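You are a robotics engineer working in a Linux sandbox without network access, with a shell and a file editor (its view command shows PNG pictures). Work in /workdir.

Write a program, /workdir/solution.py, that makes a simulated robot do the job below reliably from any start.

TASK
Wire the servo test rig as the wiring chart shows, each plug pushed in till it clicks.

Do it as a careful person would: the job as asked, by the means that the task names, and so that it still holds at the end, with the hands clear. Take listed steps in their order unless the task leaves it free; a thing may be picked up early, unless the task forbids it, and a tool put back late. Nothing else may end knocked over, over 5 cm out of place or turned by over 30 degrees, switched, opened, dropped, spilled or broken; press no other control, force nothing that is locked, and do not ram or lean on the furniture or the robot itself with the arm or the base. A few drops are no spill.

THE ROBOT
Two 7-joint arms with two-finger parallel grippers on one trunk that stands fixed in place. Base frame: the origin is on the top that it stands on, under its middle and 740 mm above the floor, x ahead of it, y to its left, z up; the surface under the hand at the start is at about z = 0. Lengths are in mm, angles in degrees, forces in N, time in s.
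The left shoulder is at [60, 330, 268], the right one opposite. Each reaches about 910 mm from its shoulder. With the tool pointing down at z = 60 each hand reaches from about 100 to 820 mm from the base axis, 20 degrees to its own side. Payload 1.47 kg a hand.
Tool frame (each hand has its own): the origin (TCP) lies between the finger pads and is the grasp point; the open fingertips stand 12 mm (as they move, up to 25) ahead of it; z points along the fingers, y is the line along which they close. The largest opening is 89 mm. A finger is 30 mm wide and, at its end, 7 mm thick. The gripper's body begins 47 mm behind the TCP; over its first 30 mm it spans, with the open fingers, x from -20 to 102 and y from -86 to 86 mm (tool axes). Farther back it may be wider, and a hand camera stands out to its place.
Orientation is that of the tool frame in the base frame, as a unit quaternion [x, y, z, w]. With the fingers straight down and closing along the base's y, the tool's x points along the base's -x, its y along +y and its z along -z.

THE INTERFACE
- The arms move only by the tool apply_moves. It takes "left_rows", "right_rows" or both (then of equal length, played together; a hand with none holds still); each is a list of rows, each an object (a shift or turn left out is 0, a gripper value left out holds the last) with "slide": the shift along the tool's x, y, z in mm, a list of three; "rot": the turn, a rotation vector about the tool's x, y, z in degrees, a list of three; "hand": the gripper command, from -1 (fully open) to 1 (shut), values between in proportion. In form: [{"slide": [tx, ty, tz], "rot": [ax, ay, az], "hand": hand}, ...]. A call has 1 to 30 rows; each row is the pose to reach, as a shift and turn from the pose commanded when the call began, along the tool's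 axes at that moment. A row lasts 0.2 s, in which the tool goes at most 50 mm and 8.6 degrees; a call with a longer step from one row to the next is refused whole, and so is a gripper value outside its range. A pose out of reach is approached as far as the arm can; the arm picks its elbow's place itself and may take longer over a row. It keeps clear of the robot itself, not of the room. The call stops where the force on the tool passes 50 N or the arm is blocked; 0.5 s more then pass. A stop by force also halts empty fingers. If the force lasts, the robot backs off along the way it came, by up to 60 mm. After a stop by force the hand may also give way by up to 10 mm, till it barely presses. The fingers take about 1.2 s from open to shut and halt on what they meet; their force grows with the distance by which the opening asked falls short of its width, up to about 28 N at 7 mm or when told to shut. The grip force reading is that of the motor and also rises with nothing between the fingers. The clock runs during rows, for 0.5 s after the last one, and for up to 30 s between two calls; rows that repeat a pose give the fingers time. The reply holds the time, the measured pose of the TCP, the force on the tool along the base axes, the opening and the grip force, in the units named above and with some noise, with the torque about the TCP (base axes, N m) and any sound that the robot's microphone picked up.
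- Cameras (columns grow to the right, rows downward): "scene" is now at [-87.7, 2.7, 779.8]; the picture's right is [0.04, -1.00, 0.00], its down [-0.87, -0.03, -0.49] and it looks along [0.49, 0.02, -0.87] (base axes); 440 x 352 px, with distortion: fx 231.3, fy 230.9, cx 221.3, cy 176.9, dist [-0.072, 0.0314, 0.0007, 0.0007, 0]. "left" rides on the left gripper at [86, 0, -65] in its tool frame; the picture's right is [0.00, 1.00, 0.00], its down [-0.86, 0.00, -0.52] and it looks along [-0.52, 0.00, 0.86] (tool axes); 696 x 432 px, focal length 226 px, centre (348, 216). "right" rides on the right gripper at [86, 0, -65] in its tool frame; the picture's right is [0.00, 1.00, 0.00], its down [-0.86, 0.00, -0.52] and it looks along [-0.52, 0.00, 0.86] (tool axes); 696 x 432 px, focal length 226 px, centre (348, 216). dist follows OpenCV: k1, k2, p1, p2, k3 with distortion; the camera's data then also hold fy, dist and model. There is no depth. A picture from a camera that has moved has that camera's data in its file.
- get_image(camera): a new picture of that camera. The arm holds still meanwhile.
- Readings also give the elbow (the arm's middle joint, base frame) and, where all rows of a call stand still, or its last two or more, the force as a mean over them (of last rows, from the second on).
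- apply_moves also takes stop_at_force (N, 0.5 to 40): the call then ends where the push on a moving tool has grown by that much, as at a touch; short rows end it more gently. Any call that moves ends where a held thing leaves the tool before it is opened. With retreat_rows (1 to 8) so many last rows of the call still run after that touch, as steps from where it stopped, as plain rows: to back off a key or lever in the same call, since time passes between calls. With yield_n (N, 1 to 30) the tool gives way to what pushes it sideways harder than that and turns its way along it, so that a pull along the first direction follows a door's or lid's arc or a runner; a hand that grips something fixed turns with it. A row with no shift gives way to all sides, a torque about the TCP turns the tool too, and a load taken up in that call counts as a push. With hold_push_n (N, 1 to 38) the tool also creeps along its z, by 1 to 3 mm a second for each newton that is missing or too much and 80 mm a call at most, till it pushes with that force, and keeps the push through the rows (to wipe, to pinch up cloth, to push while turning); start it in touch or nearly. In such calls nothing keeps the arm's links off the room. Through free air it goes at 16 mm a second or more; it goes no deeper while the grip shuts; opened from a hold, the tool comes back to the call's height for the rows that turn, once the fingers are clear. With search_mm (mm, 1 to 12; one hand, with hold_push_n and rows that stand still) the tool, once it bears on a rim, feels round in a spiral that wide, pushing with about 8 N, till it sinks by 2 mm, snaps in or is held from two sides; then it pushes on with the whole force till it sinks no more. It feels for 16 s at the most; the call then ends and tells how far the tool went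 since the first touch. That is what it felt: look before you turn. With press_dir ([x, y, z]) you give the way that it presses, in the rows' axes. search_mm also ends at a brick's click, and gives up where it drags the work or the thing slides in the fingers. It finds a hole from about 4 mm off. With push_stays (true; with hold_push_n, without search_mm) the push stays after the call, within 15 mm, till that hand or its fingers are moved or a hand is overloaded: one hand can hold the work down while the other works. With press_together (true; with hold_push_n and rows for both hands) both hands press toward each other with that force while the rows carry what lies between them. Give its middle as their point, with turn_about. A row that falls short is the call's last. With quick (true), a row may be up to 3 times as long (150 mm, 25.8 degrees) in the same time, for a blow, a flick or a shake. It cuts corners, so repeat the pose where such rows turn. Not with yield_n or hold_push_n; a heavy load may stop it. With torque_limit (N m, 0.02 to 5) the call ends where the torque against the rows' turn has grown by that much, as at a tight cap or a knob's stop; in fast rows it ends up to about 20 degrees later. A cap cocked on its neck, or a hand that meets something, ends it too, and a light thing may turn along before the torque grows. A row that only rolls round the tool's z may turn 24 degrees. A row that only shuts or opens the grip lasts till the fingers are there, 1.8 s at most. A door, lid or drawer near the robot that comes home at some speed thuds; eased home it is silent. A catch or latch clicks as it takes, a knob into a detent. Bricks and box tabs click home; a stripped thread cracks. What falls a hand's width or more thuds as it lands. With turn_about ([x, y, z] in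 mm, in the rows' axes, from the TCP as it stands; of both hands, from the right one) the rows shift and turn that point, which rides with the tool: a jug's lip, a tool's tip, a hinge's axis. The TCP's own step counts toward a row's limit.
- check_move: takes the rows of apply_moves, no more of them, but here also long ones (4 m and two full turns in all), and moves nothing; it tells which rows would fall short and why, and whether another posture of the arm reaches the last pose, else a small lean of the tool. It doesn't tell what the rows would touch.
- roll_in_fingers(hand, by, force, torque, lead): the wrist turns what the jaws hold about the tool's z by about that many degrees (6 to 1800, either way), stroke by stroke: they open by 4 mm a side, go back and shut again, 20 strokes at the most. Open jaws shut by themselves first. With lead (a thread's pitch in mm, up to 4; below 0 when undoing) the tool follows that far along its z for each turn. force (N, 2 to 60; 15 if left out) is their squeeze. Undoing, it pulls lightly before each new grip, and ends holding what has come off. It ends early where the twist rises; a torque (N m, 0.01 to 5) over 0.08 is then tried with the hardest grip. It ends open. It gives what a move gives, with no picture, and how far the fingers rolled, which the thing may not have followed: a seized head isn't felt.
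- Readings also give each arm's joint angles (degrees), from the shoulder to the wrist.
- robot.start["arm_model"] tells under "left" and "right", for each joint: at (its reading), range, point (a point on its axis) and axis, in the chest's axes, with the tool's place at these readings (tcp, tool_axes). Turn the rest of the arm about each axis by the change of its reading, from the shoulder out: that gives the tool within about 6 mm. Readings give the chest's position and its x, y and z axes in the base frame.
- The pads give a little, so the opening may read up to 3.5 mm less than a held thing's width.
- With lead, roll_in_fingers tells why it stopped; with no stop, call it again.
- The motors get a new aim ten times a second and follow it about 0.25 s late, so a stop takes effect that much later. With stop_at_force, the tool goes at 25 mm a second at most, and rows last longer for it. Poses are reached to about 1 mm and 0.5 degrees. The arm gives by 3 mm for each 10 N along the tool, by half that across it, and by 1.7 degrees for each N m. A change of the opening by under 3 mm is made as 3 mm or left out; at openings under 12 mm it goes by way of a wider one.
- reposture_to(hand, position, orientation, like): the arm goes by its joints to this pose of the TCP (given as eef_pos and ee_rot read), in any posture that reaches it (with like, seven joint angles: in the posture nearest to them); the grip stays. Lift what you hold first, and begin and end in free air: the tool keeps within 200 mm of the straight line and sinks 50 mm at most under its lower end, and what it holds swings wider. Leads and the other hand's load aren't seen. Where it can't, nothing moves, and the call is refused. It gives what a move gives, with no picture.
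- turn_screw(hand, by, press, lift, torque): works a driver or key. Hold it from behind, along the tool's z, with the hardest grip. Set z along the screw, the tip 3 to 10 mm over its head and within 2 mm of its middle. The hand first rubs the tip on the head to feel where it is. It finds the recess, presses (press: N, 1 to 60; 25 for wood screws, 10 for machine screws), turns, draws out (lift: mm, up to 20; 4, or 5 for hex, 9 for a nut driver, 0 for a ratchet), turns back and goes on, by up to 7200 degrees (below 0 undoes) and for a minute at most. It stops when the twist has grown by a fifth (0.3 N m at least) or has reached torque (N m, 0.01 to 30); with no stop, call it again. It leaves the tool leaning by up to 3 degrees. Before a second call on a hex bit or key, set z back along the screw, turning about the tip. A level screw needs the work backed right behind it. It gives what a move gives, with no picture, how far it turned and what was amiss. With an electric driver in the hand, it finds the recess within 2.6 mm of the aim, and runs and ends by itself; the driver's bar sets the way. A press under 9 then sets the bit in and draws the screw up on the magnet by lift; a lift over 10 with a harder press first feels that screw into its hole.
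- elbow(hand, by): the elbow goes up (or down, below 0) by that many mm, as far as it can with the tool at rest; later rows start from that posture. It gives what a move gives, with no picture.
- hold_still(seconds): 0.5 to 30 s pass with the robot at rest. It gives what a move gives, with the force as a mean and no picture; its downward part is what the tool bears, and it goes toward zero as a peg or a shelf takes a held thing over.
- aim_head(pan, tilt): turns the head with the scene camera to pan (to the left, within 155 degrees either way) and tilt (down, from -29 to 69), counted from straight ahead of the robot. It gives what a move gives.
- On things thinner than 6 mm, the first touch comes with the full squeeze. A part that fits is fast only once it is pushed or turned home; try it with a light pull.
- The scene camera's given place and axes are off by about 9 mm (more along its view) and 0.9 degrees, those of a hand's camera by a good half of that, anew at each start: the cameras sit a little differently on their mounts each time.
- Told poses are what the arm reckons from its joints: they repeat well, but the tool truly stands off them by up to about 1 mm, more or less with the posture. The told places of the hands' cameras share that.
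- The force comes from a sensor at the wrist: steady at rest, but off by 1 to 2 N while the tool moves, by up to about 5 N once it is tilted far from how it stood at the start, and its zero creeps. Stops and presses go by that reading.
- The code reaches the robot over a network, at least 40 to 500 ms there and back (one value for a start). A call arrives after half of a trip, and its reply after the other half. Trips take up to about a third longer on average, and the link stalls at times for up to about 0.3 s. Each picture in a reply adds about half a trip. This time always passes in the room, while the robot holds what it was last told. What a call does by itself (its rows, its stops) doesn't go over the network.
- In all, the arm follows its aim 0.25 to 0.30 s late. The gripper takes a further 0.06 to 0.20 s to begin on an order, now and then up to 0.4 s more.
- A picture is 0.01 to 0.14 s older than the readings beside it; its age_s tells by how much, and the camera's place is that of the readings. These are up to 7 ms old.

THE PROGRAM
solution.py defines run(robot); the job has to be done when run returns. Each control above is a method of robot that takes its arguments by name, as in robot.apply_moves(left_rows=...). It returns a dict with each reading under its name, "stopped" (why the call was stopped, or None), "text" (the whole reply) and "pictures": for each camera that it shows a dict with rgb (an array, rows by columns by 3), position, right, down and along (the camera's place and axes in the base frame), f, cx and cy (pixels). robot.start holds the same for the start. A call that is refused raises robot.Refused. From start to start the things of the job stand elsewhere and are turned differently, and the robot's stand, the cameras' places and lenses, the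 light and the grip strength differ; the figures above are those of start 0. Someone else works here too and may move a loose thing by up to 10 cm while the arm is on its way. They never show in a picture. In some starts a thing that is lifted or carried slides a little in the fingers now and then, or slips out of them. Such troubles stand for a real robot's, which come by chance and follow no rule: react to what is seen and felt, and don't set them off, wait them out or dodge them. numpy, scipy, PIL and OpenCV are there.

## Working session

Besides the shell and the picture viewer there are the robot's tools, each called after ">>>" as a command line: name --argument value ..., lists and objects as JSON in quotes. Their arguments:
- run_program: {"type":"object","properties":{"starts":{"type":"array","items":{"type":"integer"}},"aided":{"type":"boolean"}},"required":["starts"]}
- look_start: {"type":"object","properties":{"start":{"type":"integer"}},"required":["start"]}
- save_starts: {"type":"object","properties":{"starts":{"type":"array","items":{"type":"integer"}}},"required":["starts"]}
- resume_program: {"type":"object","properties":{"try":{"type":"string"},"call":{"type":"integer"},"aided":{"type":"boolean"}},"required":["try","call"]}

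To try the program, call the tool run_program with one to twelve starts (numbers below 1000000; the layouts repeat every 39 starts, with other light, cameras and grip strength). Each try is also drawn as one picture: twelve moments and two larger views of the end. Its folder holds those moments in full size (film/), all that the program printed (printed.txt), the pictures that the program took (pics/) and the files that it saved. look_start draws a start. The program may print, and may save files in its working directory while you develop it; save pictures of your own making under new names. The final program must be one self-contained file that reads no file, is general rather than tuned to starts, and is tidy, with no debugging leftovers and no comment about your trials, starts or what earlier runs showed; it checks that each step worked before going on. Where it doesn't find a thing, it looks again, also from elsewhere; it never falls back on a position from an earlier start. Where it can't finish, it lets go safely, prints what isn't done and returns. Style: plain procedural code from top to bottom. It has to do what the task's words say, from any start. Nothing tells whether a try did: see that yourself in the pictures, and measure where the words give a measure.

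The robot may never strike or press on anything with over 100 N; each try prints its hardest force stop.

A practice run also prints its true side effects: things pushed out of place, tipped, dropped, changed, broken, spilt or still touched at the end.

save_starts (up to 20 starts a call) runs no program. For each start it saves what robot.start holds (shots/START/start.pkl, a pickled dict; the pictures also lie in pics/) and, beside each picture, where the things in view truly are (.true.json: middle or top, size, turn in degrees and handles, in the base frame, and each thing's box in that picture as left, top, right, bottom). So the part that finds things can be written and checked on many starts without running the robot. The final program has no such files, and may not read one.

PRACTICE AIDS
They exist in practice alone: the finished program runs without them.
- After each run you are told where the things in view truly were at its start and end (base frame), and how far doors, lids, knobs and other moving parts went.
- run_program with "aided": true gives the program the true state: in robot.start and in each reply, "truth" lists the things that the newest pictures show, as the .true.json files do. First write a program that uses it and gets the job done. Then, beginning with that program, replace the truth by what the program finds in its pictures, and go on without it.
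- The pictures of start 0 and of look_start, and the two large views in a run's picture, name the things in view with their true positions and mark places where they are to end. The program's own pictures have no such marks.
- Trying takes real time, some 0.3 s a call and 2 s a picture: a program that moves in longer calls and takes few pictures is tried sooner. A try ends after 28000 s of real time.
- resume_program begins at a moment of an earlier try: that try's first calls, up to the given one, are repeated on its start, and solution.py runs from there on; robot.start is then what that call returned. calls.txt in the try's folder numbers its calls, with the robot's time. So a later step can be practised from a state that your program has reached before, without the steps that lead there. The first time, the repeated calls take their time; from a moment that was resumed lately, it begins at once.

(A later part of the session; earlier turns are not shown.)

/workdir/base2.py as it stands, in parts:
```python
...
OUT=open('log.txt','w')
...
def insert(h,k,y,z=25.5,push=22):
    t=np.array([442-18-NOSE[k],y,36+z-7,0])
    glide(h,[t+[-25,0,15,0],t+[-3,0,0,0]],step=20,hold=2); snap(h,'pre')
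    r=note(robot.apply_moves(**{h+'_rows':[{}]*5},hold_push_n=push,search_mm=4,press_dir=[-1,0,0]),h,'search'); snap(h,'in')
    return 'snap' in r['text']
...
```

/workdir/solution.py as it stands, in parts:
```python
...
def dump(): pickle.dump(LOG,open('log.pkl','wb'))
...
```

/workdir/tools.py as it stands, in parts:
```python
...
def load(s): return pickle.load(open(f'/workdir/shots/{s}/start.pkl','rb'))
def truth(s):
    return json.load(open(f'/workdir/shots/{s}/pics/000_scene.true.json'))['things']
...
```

View /workdir/tmp/a.png

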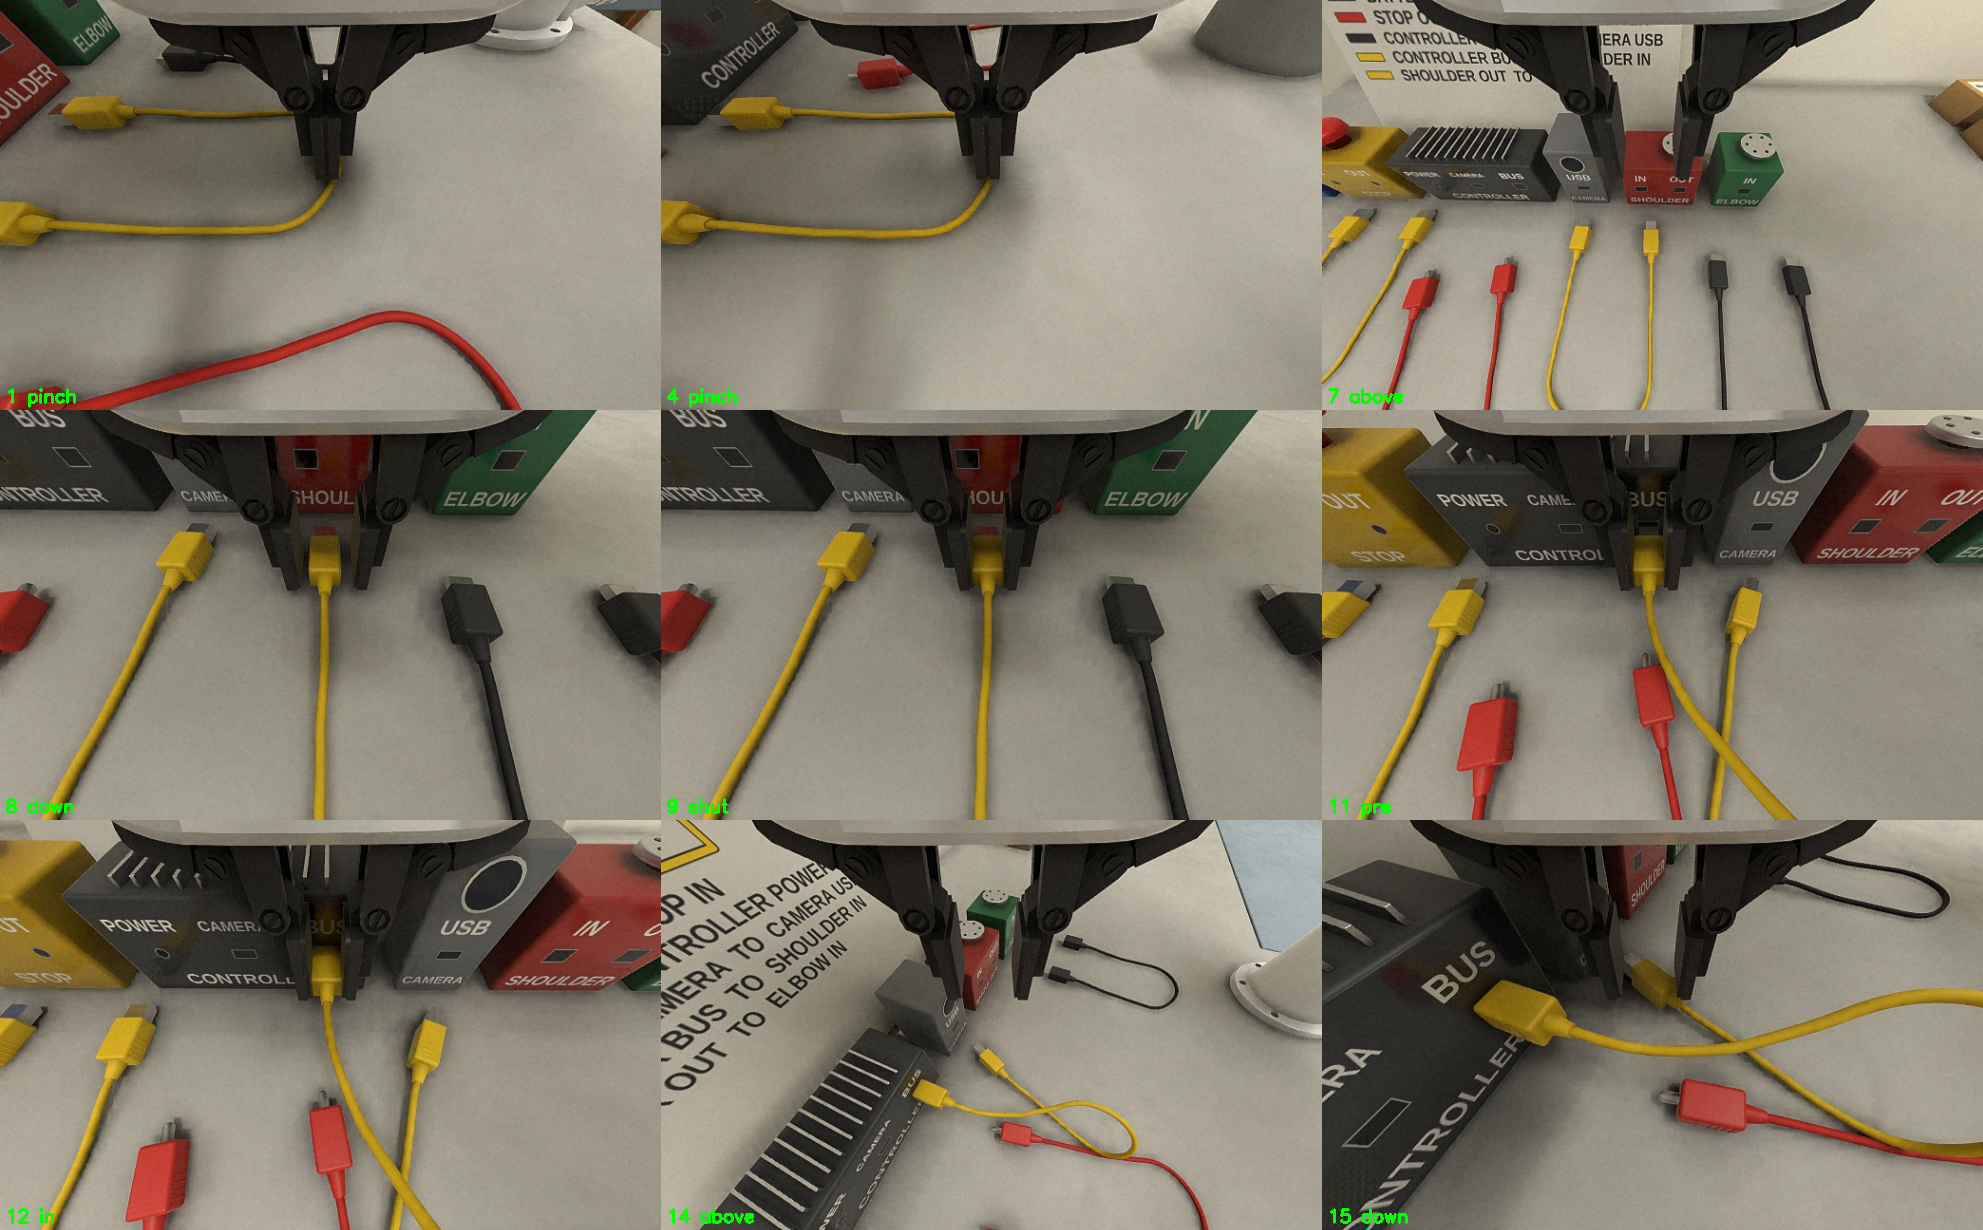

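```bash
mkdir -p /workdir/src; cd /workdir; cat > src/10_head.py <<'E'
"""Wire the servo test rig as its chart shows.

The program finds the rig, calibrates both hand cameras on its sockets, maps the leads, lays aside
those that would end up under a plugged one, and then plugs the leads in the order of the chart.
Lengths are in mm and angles in degrees, in the robot's base frame.
"""
import cv2
import numpy as np
from scipy.optimize import least_squares
from scipy.spatial.transform import Rotation

# The rig: each socket's place to the left of the rig's middle, and the colour of its lead.
SOCKETS = {
    "battery OUT": (278.0, "red"),
    "stop IN": (194.0, "red"),
    "stop OUT": (146.0, "red"),
    "controller POWER": (73.0, "red"),
    "controller CAMERA": (23.0, "black"),
    "controller BUS": (-27.0, "yellow"),
    "camera USB": (-101.0, "black"),
    "shoulder IN": (-168.0, "yellow"),
    "shoulder OUT": (-212.0, "yellow"),
    "elbow IN": (-285.0, "yellow"),
}
CHART = [
    ("battery OUT", "stop IN"),
    ("stop OUT", "controller POWER"),
    ("controller CAMERA", "camera USB"),
    ("controller BUS", "shoulder IN"),
    ("shoulder OUT", "elbow IN"),
]
SOCKET_HEIGHT = 36.0
HOLE = {"red": (3.05, None), "black": (6.4, 2.6), "yellow": (6.2, 4.4)}  # radius, or half width and height

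HANDS = ("left", "right")
SIDE = {"left": 1, "right": -1}
CAMERA_PLACE = np.array([86.0, 0.0, -65.0])
CAMERA_AXES = Rotation.from_euler("yz", [0, 90], degrees=True).as_matrix()
CAMERA_AXES = Rotation.from_euler("y", -31.1, degrees=True).as_matrix() @ CAMERA_AXES

robot = None
state = {}  # the latest readings
tool_angles = {}  # hand: the yaw (counted through full turns) and pitch last asked for
mounts = {hand: np.zeros(6) for hand in HANDS}  # hand: its camera's shift and turn off the nominal mount
rigs = {}  # hand: x, y and yaw of the middle of the rig's face, as that hand sees it


class Unfinished(Exception):
    """The job cannot be taken any further."""


# ---------------------------------------------------------------- geometry


def toward(yaw):
    return np.array([np.cos(np.radians(yaw)), np.sin(np.radians(yaw))])


def yaw_of(vector):
    return np.degrees(np.arctan2(vector[1], vector[0]))


def wrap(angle):
    return (angle + 180) % 360 - 180


def orient(yaw, pitch=0.0, roll=0.0):
    """Tool axes with the fingers down and the camera looking toward yaw."""
    return Rotation.from_euler("ZYX", [yaw, -pitch, roll], degrees=True).as_matrix() @ np.diag([-1.0, 1.0, -1.0])


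def by_rig(rig, back, left):
    """The point that lies so far back from the rig's face and so far left of its middle."""
    return rig[:2] - back * toward(rig[2]) + left * toward(rig[2] + 90)


def socket_place(rig, name):
    return np.r_[by_rig(rig, 0, SOCKETS[name][0]), SOCKET_HEIGHT]


def project(picture, points):
    offset = np.asarray(points, float) - picture["position"]
    depth = np.maximum(offset @ picture["along"], 1.0)
    x, y = offset @ picture["right"] / depth, offset @ picture["down"] / depth
    if picture.get("dist") is not None:
        k1, k2, p1, p2, k3 = picture["dist"]
        r2 = x * x + y * y
        scale = 1 + r2 * (k1 + r2 * (k2 + r2 * k3))
        x, y = x * scale + 2 * p1 * x * y + p2 * (r2 + 2 * x * x), y * scale + p1 * (r2 + 2 * y * y) + 2 * p2 * x * y
    return np.stack([x * picture["f"] + picture["cx"], y * picture.get("fy", picture["f"]) + picture["cy"]], -1)


def resample(picture, points, image=None):
    """What the picture shows at a grid of points; zero outside it."""
    pixels = project(picture, points).astype(np.float32)
    image = picture["rgb"].astype(np.float32) if image is None else image
    return cv2.remap(image, pixels[..., 0], pixels[..., 1], cv2.INTER_CUBIC)


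def plane(origin, row_step, column_step, rows, columns):
    row, column = np.mgrid[:rows, :columns]
    return np.asarray(origin) + row[..., None] * np.asarray(row_step) + column[..., None] * np.asarray(column_step)


def mounted(picture, mount):
    """A hand camera's picture, with the camera placed by the tool's pose and the given mount."""
    axes = picture["tool"] @ Rotation.from_rotvec(mount[3:], degrees=True).as_matrix() @ CAMERA_AXES
    position = picture["tcp"] + picture["tool"] @ (CAMERA_PLACE + mount[:3])
    return dict(picture, position=position, right=axes[:, 0], down=axes[:, 1], along=axes[:, 2])


def peak(scores):
    """Row and column of the highest score, between the pixels."""
    row, column = np.unravel_index(scores.argmax(), scores.shape)
    if not (0 < row < scores.shape[0] - 1 and 0 < column < scores.shape[1] - 1):
        return None
    cuts = scores[row - 1:row + 2, column], scores[row, column - 1:column + 2]
    return np.array([row, column]) + [0.5 * (a - c) / min(a - 2 * b + c, -1e-9) for a, b, c in cuts]


E
cat > src/30_rig.py <<'E'
# ---------------------------------------------------------------- seeing the rig


def find_rig(picture):
    """Rough place of the rig, from the blue battery and the green elbow module at its ends."""
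    points = plane([200, -700, 38], [3, 0, 0], [0, 3, 0], 140, 470)
    image = resample(picture, points)
    image /= np.median(image[image.min(2) > 0], axis=0)
    red, green, blue = image.transpose(2, 0, 1)
    ends = []
    for mask in ((blue > 1.6 * red + 0.1) & (blue > 1.25 * green), (green > 1.4 * red + 0.04) & (green > 1.12 * blue)):
        mask = cv2.morphologyEx(mask.astype(np.uint8), cv2.MORPH_CLOSE, np.ones((5, 5)))
        count, labels, stats, _ = cv2.connectedComponentsWithStats(mask)
        if count < 2 or stats[1:, 4].max() < 200:
            return None
        hull = cv2.convexHull(points[labels == 1 + stats[1:, 4].argmax()][:, :2].astype(np.float32))
        moments = cv2.moments(hull)
        ends.append(np.array([moments["m10"], moments["m01"]]) / moments["m00"])
    battery, elbow = SOCKETS["battery OUT"][0], SOCKETS["elbow IN"][0]
    if abs(np.linalg.norm(ends[0] - ends[1]) - (battery - elbow)) > 50:
        return None
    yaw = yaw_of(ends[0] - ends[1]) - 90
    return np.r_[by_rig(np.r_[(ends[0] + ends[1]) / 2, yaw], 28, -(battery + elbow) / 2), yaw]


def socket_pattern(colour):
    """The hole and the bright rim of a socket at 4 px a mm, as two orthogonal patterns."""
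    up, across = np.mgrid[-144:145, -176:177] / 16
    width, height = HOLE[colour]
    distance = np.hypot(across, up) - width if height is None else np.maximum(abs(across) - width, abs(up) - height)
    parts = [cv2.GaussianBlur(part.astype(np.float32), (0, 0), 7)[::4, ::4]
             for part in (distance < 0, (distance >= 0) & (distance < 0.9))]
    basis, mixture = np.linalg.qr(np.stack([(part - part.mean()).ravel() for part in parts], 1))
    return basis.T.reshape(2, *parts[0].shape).astype(np.float32), np.linalg.inv(mixture)


def find_socket(picture, rig, name, radius):
    """The pixel at which the picture shows the socket, if it does so within radius of its expected place."""
    right, down = np.r_[toward(rig[2] - 90), 0], np.array([0, 0, -1.0])
    centre = socket_place(rig, name)
    corners = project(picture, [centre + a * 13 * right + b * 10 * down for a in (-1, 1) for b in (-1, 1)])
    if corners.min() < 2 or (corners > np.array(picture["rgb"].shape[1::-1]) - 3).any():
        return None
    origin = centre - (11 + radius) * right - (9 + radius) * down
    grey = resample(picture, plane(origin, down / 4, right / 4, 8 * (9 + radius) + 1, 8 * (11 + radius) + 1)).mean(2)
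    patterns, unmix = socket_pattern(SOCKETS[name][1])
    matches = np.array([cv2.matchTemplate(grey, pattern, cv2.TM_CCOEFF_NORMED) for pattern in patterns])
    hole, rim = np.tensordot(unmix, matches, 1)
    scores = (matches ** 2).sum(0) * (rim > hole)
    spot = peak(scores)
    if spot is None or scores.max() < 0.5:
        return None
    return project(picture, centre + (spot[0] / 4 - radius) * down + (spot[1] / 4 - radius) * right)


def fit_rig(pictures, rig):
    """Fit the camera's mount and the rig's place to the sockets in a hand's pictures."""
    guess = np.r_[np.zeros(6), rig]
    for radius in (16, 8, 3):
        found = []
        for picture in pictures:
            view = mounted(picture, guess[:6])
            near = [name for name in SOCKETS if abs(socket_place(guess[6:], name)[1] - view["position"][1]) < 150]
            pixels = {name: find_socket(view, guess[6:], name, radius) for name in near}
            pixels = {name: pixel for name, pixel in pixels.items() if pixel is not None}
            if pixels:
                found.append((picture, pixels))
        if len(found) < 4:
            return None

        def misses(values):
            parts = [project(mounted(picture, values[:6]), [socket_place(values[6:], name) for name in pixels])
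                     - list(pixels.values()) for picture, pixels in found]
            return np.r_[np.concatenate(parts).ravel(), values[:3] / 40, values[3:6] / 4]

        fit = least_squares(misses, guess, loss="soft_l1" if radius > 10 else "cauchy", f_scale=0.5)
        guess = fit.x
    if (abs(fit.fun[:-6]).reshape(-1, 2).max(1) < 1).sum() < 12:
        return None
    return guess[:6], guess[6:]


E
cat > tmp/c1.py <<'E'
import sys,time; sys.path.insert(0,'/workdir')
from tools import load,truth,pickle
exec(open('/workdir/src/10_head.py').read()); exec(open('/workdir/src/30_rig.py').read())
np.set_printoptions(suppress=True,linewidth=200,precision=2)
def conv(l):
    p=l['pic']; u,_,vt=np.linalg.svd(np.stack([p['right'],p['down'],p['along']],1))
    return dict(p,tool=u@vt@CAMERA_AXES.T,tcp=np.array(l['state'][l['cam']+'_eef_pos']))
def y0of(st): return round([t for t in truth(st%39) if 'chart' in t['name']][0]['centre'][1]/50)*50
if __name__=='__main__':
  print(CAMERA_AXES)
  E=[]
  for st in range(39):
    P=load(st)['pictures']; r=[find_rig(P[c]) for c in ('scene','left','right')]
    print(st,*[None if a is None else (a-[442,y0of(st),0]).round(0) for a in r])
  for st in (0,3,12,14,20,31):
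    L=pickle.load(open(f'runs/005_start{st}/log.pkl','rb'))
    for h in HANDS:
        Ls=[conv(l) for l in L if l['cam']==h and l['tag']=='cal']
        r0=find_rig(mounted(Ls[2],np.zeros(6)))
        t=time.time()
        a=fit_rig(Ls,np.array([442,y0of(st),0.]))
        b=fit_rig([Ls[i] for i in (0,1,4,6,7,11,13,15,17)],r0) if r0 is not None else None
        print(st,h,None if r0 is None else r0-[442,y0of(st),0],a[0],a[1]-[442,y0of(st),0],'|',b and (b[0]-a[0],b[1]-a[1]),'%.1f'%(time.time()-t))
E
python3 tmp/c1.py
```

```text
[[ 0.   -0.86 -0.52]
 [ 1.    0.    0.  ]
 [ 0.   -0.52  0.86]]
0 [-6. 21. -0.] [ 6.  0. -1.] [ 4.  3. -1.]
1 [26.  6. -2.] [7. 3. 0.] [ 8. 14.  0.]
2 [17. -3. -2.] [12. -2. -0.] [2. 2. 0.]
3 [  2. -11.  -1.] [16. -5. -0.] [10. 10.  0.]
4 [39.  2. -2.] None [ 4. 12.  0.]
5 [12. 10.  0.] [  5. -18.  -0.] [13.  2.  0.]
6 [ 5.  0. -1.] [19. -5. -0.] [ 2. -3.  0.]
7 [15. 11. -2.] [ 8. -6.  1.] [ 4.  5. -1.]
8 [-1.  2. -1.] None [13. -7. -0.]
9 [-1.  8. -0.] [ 5.  1. -0.] [11.  7. -0.]
10 [ 41. -15.   0.] [  4. -14.  -0.] [13.  3. -0.]
11 [-2. 17. -2.] [ 12. -11.  -0.] [ 8.  9. -0.]
12 [ 8.  6. -0.] [ 5. -8. -0.] [ 7.  7. -0.]
13 [28.  4.  0.] [14. -5. -0.] [19. 10.  0.]
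14 [13.  6.  0.] None [12.  7. -0.]
15 [ 1.  3. -0.] [ 10. -12.   0.] [9. 6. 0.]
16 [-12.  23.  -0.] [  8. -13.  -0.] [20.  4.  0.]
17 [ 6. 15.  0.] [ 19. -10.  -0.] [10.  6. -0.]
18 [-6. 19. -2.] [11. 10. -0.] [11. -0.  0.]
19 [14. -3. -0.] None [ 9. -6.  1.]
20 [11. -1. -0.] [11.  4.  0.] [14.  3. -1.]
21 [11. 17. -0.] [11.  1. -0.] [ 8.  1. -0.]
22 [12. 11. -0.] None [1. 1. 1.]
23 [ 1. 12.  0.] [11. -6.  0.] [2. 8. 0.]
24 [18.  2.  0.] None [10.  1. -1.]
25 [ 7. 10. -1.] [ 2.  6. -1.] [1. 0. 0.]
26 [17. 12.  1.] [12. -9. -0.] [17. 10. -1.]
27 [ 7. 11. -1.] [ 4. -7.  0.] [10.  9. -1.]
28 [23. 26. -1.] [ 9. -5. -0.] [11.  7. -0.]
29 [ 1.  4. -1.] [12. -5.  0.] [ 9.  7. -0.]
30 [ -1. -10.  -2.] [10. -2.  0.] [ 7.  5. -0.]
31 [  5. -13.   0.] [ 7. -7. -0.] [5. 8. 0.]
32 [ 2. 10. -1.] [11. -6. -1.] [1. 2. 0.]
33 [10.  4. -1.] [ 5. -1.  0.] [ 9.  2. -1.]
34 [13. 11. -1.] [ 14. -15.   1.] [16.  5.  0.]
35 [ 2. -3. -1.] None [10. -0.  1.]
36 [22. 16. -1.] [ 6. -7.  0.] [ 8.  8. -0.]
37 [ 4. -1. -1.] [ 14. -16.   1.] [ 8. 11. -0.]
38 [16.  1.  1.] [14. -8.  0.] [ 3. -1. -0.]
0 left [17.48 10.05 -1.85] [ 9.28 -1.42 -2.42  0.35 -0.29 -0.63] [-0.22  1.    0.09] | (array([-0.45, -0.21,  0.16, -0.02, -0.04, -0.  ]), array([ 0.63, -0.09, -0.  ])) 2.9
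0 right [ 9.46  0.62 -1.25] [ 4.16  3.28 -2.51  0.06 -0.65 -0.44] [0.11 0.28 0.06] | (array([ 0.01, -0.05,  0.02, -0.03, -0.  ,  0.  ]), array([ 0.04,  0.05, -0.02])) 2.9
3 left None [1.15 5.85 1.75 0.42 0.8  0.1 ] [-0.5  -0.24 -0.15] | None 2.6
3 right [17.85  6.14 -0.39] [ 1.71 -4.94  1.02 -0.29 -0.05 -0.04] [0.08 0.25 0.05] | (array([ 0.34, -0.15,  0.17, -0.03, -0.07,  0.04]), array([-0.09, -0.11, -0.04])) 2.7
12 left None [-6.31  1.6  11.22  0.18 -0.12  0.02] [ 0.42 -0.17 -0.04] | None 2.3
12 right None [-2.28  1.74  2.92 -0.08  0.19  0.17] [ 1.14 -0.34 -0.  ] | None 1.9
14 left None [-2.02  7.22  3.15 -0.34  0.24  0.  ] [ 0.56 -0.6  -0.05] | None 2.0
14 right [ 8.87  8.47 -1.11] [ 2.8   0.19 -9.13  0.27  0.28  0.  ] [1.14 1.01 0.06] | (array([ 0.02,  0.17, -0.08,  0.01,  0.02,  0.  ]), array([-0.05,  0.16,  0.  ])) 2.9
20 left [18.29 12.79 -0.04] [ 1.86 -1.93 -2.8   0.24  0.57  0.71] [-0.27  1.13  0.16] | (array([ 0.13, -0.6 ,  0.25, -0.08, -0.12,  0.04]), array([ 0.13, -0.61, -0.03])) 2.8
20 right None [-0.34  4.22  7.93  0.05  0.02 -0.75] [0.85 0.18 0.02] | None 2.0
31 left [14.55  0.22 -0.5 ] [ 1.84  2.56 -0.77 -0.12 -0.26 -0.02] [0.75 0.98 0.01] | (array([ 0.38, -0.08, -0.09, -0.08, -0.06, -0.09]), array([0.11, 0.36, 0.05])) 2.7
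31 right [12.83  4.03  0.13] [ 1.13 -3.36 -4.67 -0.06  0.1   0.44] [ 0.57 -0.12  0.03] | (array([-0.02, -0.35, -0.11,  0.  ,  0.04, -0.04]), array([-0.25, -0.25,  0.07])) 3.0
```

```bash
cd /workdir; sed -i 's/np.r_\[(ends\[0\] + ends\[1\]) \/ 2, yaw\], 28,/np.r_[(ends[0] + ends[1]) \/ 2, yaw], 37,/' src/30_rig.py; python3 - <<'E'
from tools import *
def toward(y): return np.array([np.cos(np.radians(y)),np.sin(np.radians(y))])
for st in range(39):
    T=truth(st); y0=round([t for t in T if 'chart' in t['name']][0]['centre'][1]/50)*50
    s='%2d y0 %4d'%(st,y0); near=0; tw=[]
    for i,t in enumerate(T):
        if 'lead' in t['name'] and i+2<len(T) and 'plug' in T[i+1]['name'] and 'plug' in T[i+2]['name']:
            a,b=T[i+1],T[i+2]; yaw=(a['yaw']+b['yaw'])/2+90
            ap=(np.array(a['centre'][:2])+b['centre'][:2])/2-157*toward(yaw)
            for p in (a,b):
                h=p['yaw']+90; g=np.array(p['centre'][:2])-4*toward(h)
                near=max(near,g[0]+62*abs(np.sin(np.radians(h)))+18*np.cos(np.radians(h)))
                if t['name'][0]!='b' and abs(g[1])>200:
                    sg=np.sign(g[1]); tw.append('%s%d/%d'%(t['name'][0],np.degrees(np.arctan2(330-sg*g[1],g[0]-60))+sg*h,np.hypot(g[0]-60,330-sg*g[1])))
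            if t['name'][0]=='b': s+=' | apex %4d %4d h%4d dL %3d dR %3d'%(*ap,yaw,np.hypot(*(ap-[60,330])),np.hypot(*(ap-[60,-330])))
    print(s,'| near %d'%near,*tw)
E
```

```text
 0 y0   50 | apex  183  251 h -28 dL 146 dR 594 | apex  234  -65 h  -6 dL 432 dR 316 | near 414 c-4/275 p39/198 p41/286
 1 y0    0 | apex  199   36 h   4 dL 325 dR 392 | apex  225 -121 h   0 dL 480 dR 266 | near 396 c50/250 p31/237 p44/287
 2 y0    0 | apex  235  137 h   0 dL 260 dR 498 | apex  232 -137 h  -1 dL 497 dR 258 | near 419 c17/301 c1/287 p-24/317 p-9/294
 3 y0    0 | apex  143   16 h  12 dL 324 dR 356 | apex  238  -83 h   6 dL 450 dR 304 | near 419 c27/238 p-9/279 p7/277
 4 y0  100 | apex  233  120 h  10 dL 271 dR 482 | apex  232  -64 h   3 dL 430 dR 316 | near 415 c26/298 p-14/293 p1/283
 5 y0    0 | apex  231  162 h  -9 dL 240 dR 521 | apex  233 -183 h  23 dL 542 dR 226 | near 431 c46/322 c36/263 p-16/291 p0/279
 6 y0    0 | apex  223  107 h   3 dL 276 dR 466 | apex  205 -105 h -18 dL 459 dR 267 | near 426 c1/310 c-13/319 p2/282 p17/296
 7 y0   50 | apex  227  106 h  31 dL 279 dR 467 | apex  228  -94 h  -2 dL 456 dR 289 | near 430 p-32/289 p-16/256
 8 y0    0 | apex  171  114 h   8 dL 242 dR 458 | apex  229 -128 h   1 dL 488 dR 262 | near 402 c20/306 c5/287 p4/290 p19/307
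 9 y0    0 | apex  192   52 h  34 dL 307 dR 405 | apex  232  -53 h  -1 dL 420 dR 325 | near 446 c-8/268 c-24/291 p-22/347 p-9/324
10 y0  -50 | apex  207   71 h   3 dL 297 dR 427 | apex  230 -250 h  11 dL 604 dR 188 | near 417 c9/259 p12/302 p26/330
11 y0  -50 | apex  190   72 h  -1 dL 288 dR 423 | apex  226 -186 h  -1 dL 542 dR 219 | near 428 c-3/263 c-20/279 p9/250
12 y0    0 | apex  229  177 h -14 dL 227 dR 535 | apex  225 -111 h  -8 dL 471 dR 274 | near 419 c19/280 c3/264 p-17/280 p0/268
13 y0    0 | apex  189  157 h  -5 dL 215 dR 504 | apex  220 -101 h -13 dL 460 dR 278 | near 432 c48/311 c37/256 p-13/342 p0/332
14 y0  100 | apex  133  165 h  -4 dL 180 dR 501 | apex  202 -129 h  34 dL 481 dR 245 | near 415 p23/294 c15/307 p6/296 p20/314
15 y0  -50 | apex  173   63 h   6 dL 289 dR 409 | apex  205 -265 h  25 dL 613 dR 158 | near 393 c10/284 c-11/308
16 y0    0 | apex  176   95 h  17 dL 262 dR 440 | apex  227  -90 h -14 dL 452 dR 292 | near 423 c6/293 c-9/296 p-20/328 p-6/309
17 y0  100 | apex  148  194 h   2 dL 161 dR 531 | apex  173   31 h -23 dL 319 dR 378 | near 431 p-29/341 p-16/310
18 y0    0 | apex  127   41 h   0 dL 296 dR 377 | apex  175 -146 h  -1 dL 490 dR 216 | near 393 c15/308 c0/296 p-1/269 p15/278
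19 y0    0 | apex  207  173 h -18 dL 214 dR 524 | apex  136  -57 h   4 dL 395 dR 282 | near 430 c0/300 c-14/311 p13/321 p26/347
20 y0   50 | apex  208  160 h   9 dL 224 dR 512 | apex  125   76 h -24 dL 261 dR 411 | near 425 c-16/328 p33/197
21 y0    0 | apex  231  127 h   1 dL 265 dR 488 | apex  235 -108 h  -6 dL 471 dR 282 | near 431 c37/338 c25/296 p38/284 p46/337
22 y0  100 | apex  180  255 h  -5 dL 141 dR 597 | apex  176   34 h -20 dL 317 dR 382 | near 425 c32/333 p3/302 p14/316
23 y0    0 | apex  210  138 h   0 dL 243 dR 491 | apex  231 -166 h   0 dL 524 dR 236 | near 402 c17/240 p12/247
24 y0  100 | apex  240  207 h   5 dL 217 dR 567 | apex  226  -21 h  -9 dL 389 dR 350 | near 426 c53/300 p-32/352 p-20/315
25 y0    0 | apex  200  139 h   0 dL 236 dR 489 | apex  175 -139 h   3 dL 483 dR 222 | near 435 c56/301 c51/237 p29/292 p41/339
26 y0   50 | apex  193  140 h  17 dL 231 dR 489 | apex  221 -114 h   8 dL 472 dR 269 | near 404 c35/231 p-7/294 p8/296
27 y0  -50 | apex  207   47 h  15 dL 318 dR 405 | apex  242 -158 h  -1 dL 521 dR 250 | near 438 c-23/292 c-35/333 p28/280 p41/326
28 y0    0 | apex  210  142 h  -7 dL 240 dR 495 | apex  235 -177 h  20 dL 537 dR 232 | near 426 c39/331 c33/281 p13/251 p29/281
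29 y0    0 | apex  136   40 h   2 dL 299 dR 377 | apex  249 -216 h  33 dL 578 dR 220 | near 448 c24/361 c10/334 p-5/325 p8/328
30 y0    0 | apex  180  150 h   2 dL 215 dR 495 | apex  237  -87 h -13 dL 453 dR 300 | near 426 c8/305 c-6/305 p11/310 p25/336
31 y0    0 | apex  165  141 h  -7 dL 216 dR 482 | apex  237 -143 h  -6 dL 505 dR 257 | near 420 c16/246 p21/331
32 y0    0 | apex  227  130 h   0 dL 260 dR 489 | apex  175 -159 h   6 dL 503 dR 205 | near 416 c-20/270 c-34/307 p15/276
33 y0    0 | apex  188  106 h   8 dL 257 dR 455 | apex  207 -119 h  -1 dL 472 dR 256 | near 417 p30/266 p43/314
34 y0    0 | apex  207   98 h  14 dL 274 dR 452 | apex  136  -52 h   8 dL 389 dR 288 | near 419 c31/254 p8/319 p21/340
35 y0    0 | apex  197  107 h  12 dL 261 dR 458 | apex  195 -166 h  11 dL 515 dR 212 | near 413 c16/333 c2/319 p-24/297 p-8/274
36 y0    0 | apex  226  148 h  -5 dL 246 dR 506 | apex  204  -50 h -35 dL 407 dR 314 | near 440 c9/328 c-4/324 p41/288 p51/347
37 y0    0 | apex  206  227 h -34 dL 178 dR 576 | apex  157 -179 h  27 dL 518 dR 178 | near 419 c-14/268 c-29/299 p-6/333 p7/333
38 y0    0 | apex  227  154 h -13 dL 242 dR 512 | apex  240 -130 h  -5 dL 494 dR 268 | near 419 c18/253 p-25/309 p-10/283
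```

```bash
cd /workdir; cat > src/20_move.py <<'E'
# ---------------------------------------------------------------- moving the arms


def note(reply):
    state.update(reply)
    heard.extend(line for line in reply["text"].split("\n") if line.startswith("heard"))
    return reply


def pose(hand):
    return np.array(state[hand + "_eef_pos"], float), Rotation.from_quat(state[hand + "_ee_rot"]).as_matrix()


def shoulder(hand):
    return np.array(robot.start["arm_model"][hand]["point"][0][:2])


def twist(hand, place, yaw):
    """The tool's turn off pointing away from the shoulder. The last joint runs from 0 to 360 of it."""
    return SIDE[hand] * (yaw - yaw_of(place[:2] - shoulder(hand)))


def arm_room(hand, poses):
    """How easily the arm takes these (place, yaw) poses in one go, and the full turns to add to the yaws."""
    options = []
    for turns in (0, 360, -360):
        room = []
        for place, yaw in poses:
            distance, turned = np.linalg.norm(place[:2] - shoulder(hand)), twist(hand, place, yaw + turns)
            room += [turned + 40, 390 - turned, distance - 185, (680 - distance) / 3]
        options.append((min(room), turns))
    return max(options, key=lambda option: option[0])


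def rows_through(hand, poses):
    position, axes = pose(hand)
    return [{"slide": (axes.T @ (p[:3] - position)).tolist(),
             "rot": Rotation.from_matrix(axes.T @ orient(*p[3:])).as_rotvec(degrees=True).tolist()} for p in poses]


def steps_along(hand, way, step, turn):
    """Cut a way of (x, y, z, yaw, pitch, roll) points into short steps; angles left out are 0."""
    steps, last = [], np.r_[pose(hand)[0], tool_angles[hand]]
    for point in way:
        point = np.r_[point, np.zeros(6 - len(point))]
        count = np.ceil(max(1, np.linalg.norm((point - last)[:3]) / step, np.linalg.norm((point - last)[3:]) / turn))
        steps += [last + (point - last) * k / count for k in np.arange(1, count + 1)]
        last = point
    return steps


def glide(hand, way, step=35.0, **options):
    """Move the tool along straight lines through the points. True if it came to the last one."""
    steps = steps_along(hand, way, step, 7.5)
    steps.append(steps[-1])
    for first in range(0, len(steps), 20):
        part = steps[first:first + 20]
        reply = note(robot.apply_moves(**{hand + "_rows": rows_through(hand, part)}, **options))
        position, axes = pose(hand)
        asked = part[-1][3:]
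        roll_pitch_yaw = Rotation.from_matrix(axes @ orient(0)).as_euler("ZYX", degrees=True)
        tool_angles[hand] = np.array([asked[0] + wrap(roll_pitch_yaw[0] - asked[0]), -roll_pitch_yaw[1], roll_pitch_yaw[2]])
        if reply["stopped"] or np.linalg.norm(position - part[-1][:3]) > 6 or np.linalg.norm(tool_angles[hand] - asked) > 4:
            return False
    return True


def can_follow(hand, way):
    steps = steps_along(hand, way, 200.0, 30.0)
    return "fall short" not in robot.check_move(**{hand + "_rows": rows_through(hand, steps[:30])})["text"]


def reposture(hand, position, yaw):
    bearing = -SIDE[hand] * yaw_of(position[:2] - shoulder(hand))
    like = [bearing, -10, 0, 130, 0, 60, twist(hand, position, yaw) - 180]
    try:
        note(robot.reposture_to(hand=hand, position=[float(v) for v in position], like=[float(v) for v in like],
                                orientation=Rotation.from_matrix(orient(yaw)).as_quat().tolist()))
    except robot.Refused:
        return False
    tool_angles[hand] = np.array([yaw, 0.0, 0.0])
    return np.linalg.norm(pose(hand)[0] - position) < 6


def travel(hand, place, height, yaw):
    """Take the empty hand over a place, well above the table and with the elbow up."""
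    other = HANDS[1 - HANDS.index(hand)]
    if other not in parked:
        park(other)
    parked.discard(hand)
    return hop(hand, place, height, yaw)


def hop(hand, place, height, yaw):
    start, goal = pose(hand)[0], np.r_[place[:2], max(height, TRAVEL_HEIGHT)]
    if start[2] < TRAVEL_HEIGHT - 20:
        glide(hand, [[*start[:2], TRAVEL_HEIGHT, *tool_angles[hand]]])
        start = pose(hand)[0]
    turned = twist(hand, goal, yaw)
    easy = np.clip(turned, 25, 335)
    first = state[hand + "_joint angles"][6] + 180
    count = int(np.ceil(np.linalg.norm(goal - start) / 260)) or 1
    for k in range(1, count + 1):
        point = start + (goal - start) * k / count
        arrived = reposture(hand, point, yaw_of(point[:2] - shoulder(hand)) + SIDE[hand] * np.clip(first + (easy - first) * k / count, 25, 335))
    if not arrived or (easy == turned and height == goal[2]):
        return arrived
    return glide(hand, [[*goal, yaw], [*goal[:2], height, yaw]])


def park(hand):
    place = shoulder(hand) + 290 * toward(SIDE[hand] * 50)
    hop(hand, place, 300, SIDE[hand] * 110)
    parked.add(hand)


def fingers(hand, opening):
    """Open or shut the fingers, and tell the width that they come to."""
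    if opening == 0 or abs(state[hand + "_gripper_width"] - opening) > 3:
        note(robot.apply_moves(**{hand + "_rows": [{"hand": 1 - opening / 44.5}]}))
    return state[hand + "_gripper_width"]


def look(hand):
    note(robot.hold_still(seconds=0.5))
    picture = robot.get_image(camera=hand)["pictures"][hand]
    u, _, v = np.linalg.svd(np.stack([picture["right"], picture["down"], picture["along"]], 1))
    picture = dict(picture, tool=u @ v @ CAMERA_AXES.T, tcp=pose(hand)[0], opening=state[hand + "_gripper_width"])
    return mounted(picture, mounts[hand])


E
cat > src/35_cal.py <<'E'
def calibrate(hand):
    """Find the rig with this hand's camera, and that camera's mount from several views of the sockets."""
    side = SIDE[hand]
    fingers(hand, 89)
    for place, height in (([300, side * 60], 300), ([260, 0], 360), ([340, side * 160], 380)):
        rough = find_rig(look(hand)) if travel(hand, np.array(place), height, 0) else None
        if rough is None:
            rough = find_rig(robot.get_image(camera="scene")["pictures"]["scene"])
        if rough is None:
            continue
        pictures = []
        for back, left, level, yaw, pitch in CALIBRATION_VIEWS:
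            glide(hand, [[*by_rig(rough, back, side * left), level, rough[2] + side * yaw, pitch]])
            pictures.append(look(hand))
        glide(hand, [[*by_rig(rough, 110, side * 60), TRAVEL_HEIGHT, rough[2]]])
        fit = fit_rig(pictures, rough)
        if fit is not None:
            mounts[hand], rigs[hand] = fit
            return
    raise Unfinished(f"the {hand} camera does not find the rig's sockets")


E
python3 - <<'E'
s=open('/workdir/src/10_head.py').read()
s=s.replace('''robot = None
''','''TRAVEL_HEIGHT = 190.0
# Views of the sockets: distance from the rig's face, place along it, height, yaw and pitch of the tool.
CALIBRATION_VIEWS = [(95, 80, 170, 0, 0), (95, 220, 170, 0, 0), (50, 220, 110, 0, 30), (55, 200, 110, 25, 20),
                     (55, 220, 65, 0, 0), (55, 70, 65, 0, 0), (55, 110, 110, -25, 20), (50, 60, 110, 0, 30),
                     (95, 20, 120, 0, 0)]

robot = None
''').replace('''tool_angles = {}  # hand: the yaw (counted through full turns) and pitch last asked for
''','''heard = []  # the sounds so far
parked = set()  # the hands that are out of the way
tool_angles = {hand: np.zeros(3) for hand in HANDS}  # hand: yaw (counted through full turns), pitch and roll
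''')
open('/workdir/src/10_head.py','w').write(s)
E
cat > dev.py <<'E'

# ======== development wrapper
import pickle, time, traceback, builtins
_OUT=open('log.txt','w'); LOG=[]; TAG=['']
def say(*a): builtins.print(*a,file=_OUT,flush=True)
def print(*a):
    say('##',*a); builtins.print(*a)
_STD=['time','chest','head','left_','right_','left joints','right joints','stops so far']
class Spy:
    def __init__(s,r): s.r=r; s.start=r.start; s.Refused=r.Refused; s.n=0
    def __getattr__(s,name):
        f=getattr(s.r,name)
        def g(**kw):
            import sys
            fr=sys._getframe(1); names=[]
            while fr and len(names)<4 and fr.f_code.co_name!='run': names.append(fr.f_code.co_name); fr=fr.f_back
            where='<'.join(names); s.n+=1
            try: r=f(**kw)
            except s.Refused as e:
                say(s.n,where,name,'REFUSED',str(e)[:200]); raise
            if name=='get_image':
                c=kw['camera']; p=dict(r['pictures'][c]); p['rgb']=cv2.imencode('.png',p['rgb'])[1]
                LOG.append(dict(tag=where,cam=c,pic=p,state={k:v for k,v in state.items() if k not in('pictures','arm_model','truth')},truth=r.get('truth'),mount=mounts.get(c),rigs=dict(rigs),n=s.n))
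                say(s.n,where,'PIC',len(LOG)-1,c)
            elif name=='check_move': say(s.n,where,'check',r['text'][:160])
            elif name!='hold_still' or 'heard' in r['text']:
                h=kw.get('hand') or ('left' if 'left_rows' in kw else 'right')
                extra=[l[:150] for l in r['text'].split('\n') if not any(l.startswith(x) for x in _STD)]
                R=Rotation.from_quat(r[h+'_ee_rot']).as_matrix()
                say(s.n,where,h[0],*r[h+'_eef_pos'],'yaw %d'%yaw_of(-R[:,0]),'F',*r[h+'_wrist_force'],'w',r[h+'_gripper_width'],r[h+'_grip_force'],'j',*np.round(r[h+'_joint angles']).astype(int)[[0,2,6]],'t',r['time'],extra or '')
            return r
        return g
_run=run
def run(r):
    try: _run(Spy(r))
    except Exception:
        say(traceback.format_exc()); builtins.print(traceback.format_exc()[-600:])
    finally: pickle.dump(LOG,open('log.pkl','wb'))
E
cat > ex7.py <<'E'
def run(r):
    global robot
    robot=r; note(r.start)
    for hand in HANDS: calibrate(hand)
    say(mounts,rigs)
    for hand,left in (('right',-520),('right',-290),('right',-100),('left',90),('left',280)):
        place=by_rig(rigs[hand],190,left)
        away=place-shoulder(hand)
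        place[0]=shoulder(hand)[0]+max(away[0],np.sqrt(max(0,215**2-away[1]**2)))
        yaw=SIDE[hand]*max(0,10-twist(hand,place,0))
        travel(hand,place,190,yaw); look(hand)
    hand='left'
    for left in (200,100):
        travel(hand,by_rig(rigs[hand],90,left),110,0); look(hand)
    park('left'); robot.get_image(camera='scene')
    hand='right'
    travel(hand,np.array([250,150]),190,-90)
    for x,y in ((180,255),(150,195),(130,165),(125,76),(127,0),(205,-265),(230,-250),(157,-179)):
        say(x,y,[can_follow(hand,[[x,y,190,yaw],[x,y,26,yaw]]) for yaw in (-90,-270)])
E
cat src/10_head.py src/20_move.py src/30_rig.py src/35_cal.py ex7.py dev.py > solution.py
```

```text
(no output)
```

>>> run_program --starts '[22,15,31]' --aided true

```text
start 22: the program ran to its end; ended at 135 s after 122 calls; force stops 0; side effects: none; picture: runs/010_start22/film.png
truly, at the start (base frame, mm): power lead middle [234.0, 101.0, 4.0]; power plug middle [341.0, 149.0, 7.0], turned -82.0 degrees; power plug middle [322.0, 65.0, 7.0], turned -83.0 degrees; bus lead middle [236.0, 248.0, 3.0]; bus plug middle [338.0, 275.0, 7.0], turned -96.0 degrees; bus plug middle [335.0, 206.0, 7.0], turned -95.0 degrees; camera lead middle [292.0, -159.0, 3.0]; camera plug middle [398.0, -143.0, 7.0], turned -103.0 degrees; camera plug middle [379.0, -221.0, 7.0], turned -103.0 degrees; power lead middle [273.0, 341.0, 3.0]; power plug middle [356.0, 409.0, 7.0], turned -72.0 degrees; power plug middle [380.0, 332.0, 7.0], turned -75.0 degrees; bus lead middle [228.0, 11.0, 4.0]; bus plug middle [325.0, 23.0, 7.0], turned -111.0 degrees; bus plug middle [323.0, -61.0, 7.0], turned -109.0 degrees; wiring chart middle [625.0, 102.0, 133.0], turned -88.0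 degrees
truly, at the end (base frame, mm): power lead middle [234.0, 101.0, 4.0]; power plug middle [341.0, 149.0, 7.0], turned -82.0 degrees; power plug middle [322.0, 65.0, 7.0], turned -83.0 degrees; bus lead middle [236.0, 248.0, 3.0]; bus plug middle [338.0, 275.0, 7.0], turned -96.0 degrees; bus plug middle [335.0, 206.0, 7.0], turned -95.0 degrees; camera lead middle [292.0, -159.0, 3.0]; camera plug middle [398.0, -143.0, 7.0], turned -103.0 degrees; camera plug middle [379.0, -221.0, 7.0], turned -103.0 degrees; power lead middle [273.0, 341.0, 3.0]; power plug middle [356.0, 409.0, 7.0], turned -72.0 degrees; power plug middle [380.0, 332.0, 7.0], turned -75.0 degrees; bus lead middle [228.0, 11.0, 4.0]; bus plug middle [325.0, 23.0, 7.0], turned -111.0 degrees; bus plug middle [323.0, -61.0, 7.0], turned -109.0 degrees; wiring chart middle [625.0, 102.0, 133.0], turned -88.0 degrees

start 15: the program ran to its end; ended at 162 s after 123 calls; force stops 0; side effects: none; picture: runs/010_start15/film.png
truly, at the start (base frame, mm): power lead middle [247.0, -12.0, 4.0]; power plug middle [353.0, -20.0, 7.0], turned -115.0 degrees; power plug middle [318.0, -92.0, 7.0], turned -116.0 degrees; bus lead middle [229.0, 69.0, 5.0]; bus plug middle [327.0, 119.0, 7.0], turned -85.0 degrees; bus plug middle [332.0, 40.0, 8.0], turned -83.0 degrees; camera lead middle [260.0, -331.0, 4.0]; camera plug middle [346.0, -289.0, 8.0], turned -92.0 degrees; camera plug middle [371.0, -360.0, 7.0], turned -84.0 degrees; power lead middle [207.0, 123.0, 3.0]; power plug middle [307.0, 163.0, 7.0], turned -90.0 degrees; power plug middle [306.0, 83.0, 7.0], turned -89.0 degrees; bus lead middle [255.0, -239.0, 5.0]; bus plug middle [342.0, -160.0,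 7.0], turned -67.0 degrees; bus plug middle [353.0, -239.0, 7.0], turned -63.0 degrees; wiring chart middle [623.0, -49.0, 133.0], turned -88.0 degrees
truly, at the end (base frame, mm): power lead middle [247.0, -12.0, 4.0]; power plug middle [353.0, -20.0, 7.0], turned -115.0 degrees; power plug middle [318.0, -92.0, 7.0], turned -116.0 degrees; bus lead middle [229.0, 69.0, 5.0]; bus plug middle [327.0, 119.0, 7.0], turned -85.0 degrees; bus plug middle [332.0, 40.0, 8.0], turned -83.0 degrees; camera lead middle [260.0, -331.0, 4.0]; camera plug middle [346.0, -289.0, 8.0], turned -92.0 degrees; camera plug middle [371.0, -360.0, 7.0], turned -84.0 degrees; power lead middle [207.0, 123.0, 3.0]; power plug middle [307.0, 163.0, 7.0], turned -90.0 degrees; power plug middle [306.0, 83.0, 7.0], turned -89.0 degrees; bus lead middle [255.0, -239.0, 5.0]; bus plug middle [342.0, -160.0, 7.0], turned -67.0 degrees; bus plug middle [353.0, -239.0, 7.0], turned -63.0 degrees; wiring chart middle [623.0, -49.0, 133.0], turned -88.0 degrees

start 31: the program ran to its end; ended at 124 s after 121 calls; force stops 0; side effects: none; picture: runs/010_start31/film.png
truly, at the start (base frame, mm): power lead middle [275.0, -23.0, 3.0]; power plug middle [360.0, 41.0, 7.0], turned -75.0 degrees; power plug middle [381.0, -36.0, 7.0], turned -75.0 degrees; bus lead middle [221.0, 134.0, 3.0]; bus plug middle [326.0, 162.0, 7.0], turned -97.0 degrees; bus plug middle [316.0, 82.0, 7.0], turned -97.0 degrees; camera lead middle [208.0, -229.0, 3.0]; camera plug middle [310.0, -196.0, 7.0], turned -94.0 degrees; camera plug middle [304.0, -276.0, 7.0], turned -94.0 degrees; power lead middle [294.0, 212.0, 3.0]; power plug middle [387.0, 255.0, 7.0], turned -82.0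 degrees; power plug middle [398.0, 175.0, 7.0], turned -82.0 degrees; bus lead middle [295.0, -142.0, 3.0]; bus plug middle [398.0, -120.0, 7.0], turned -96.0 degrees; bus plug middle [390.0, -200.0, 7.0], turned -96.0 degrees; wiring chart middle [630.0, 16.0, 133.0], turned -89.0 degrees
truly, at the end (base frame, mm): power lead middle [275.0, -23.0, 3.0]; power plug middle [360.0, 41.0, 7.0], turned -75.0 degrees; power plug middle [381.0, -36.0, 7.0], turned -75.0 degrees; bus lead middle [221.0, 134.0, 3.0]; bus plug middle [326.0, 162.0, 7.0], turned -97.0 degrees; bus plug middle [316.0, 82.0, 7.0], turned -97.0 degrees; camera lead middle [208.0, -229.0, 3.0]; camera plug middle [310.0, -196.0, 7.0], turned -94.0 degrees; camera plug middle [304.0, -276.0, 7.0], turned -94.0 degrees; power lead middle [294.0, 212.0, 3.0]; power plug middle [387.0, 255.0, 7.0], turned -82.0 degrees; power plug middle [398.0, 175.0, 7.0], turned -82.0 degrees; bus lead middle [295.0, -142.0, 3.0]; bus plug middle [398.0, -120.0, 7.0], turned -96.0 degrees; bus plug middle [390.0, -200.0, 7.0], turned -96.0 degrees; wiring chart middle [630.0, 16.0, 133.0], turned -89.0 degrees
```

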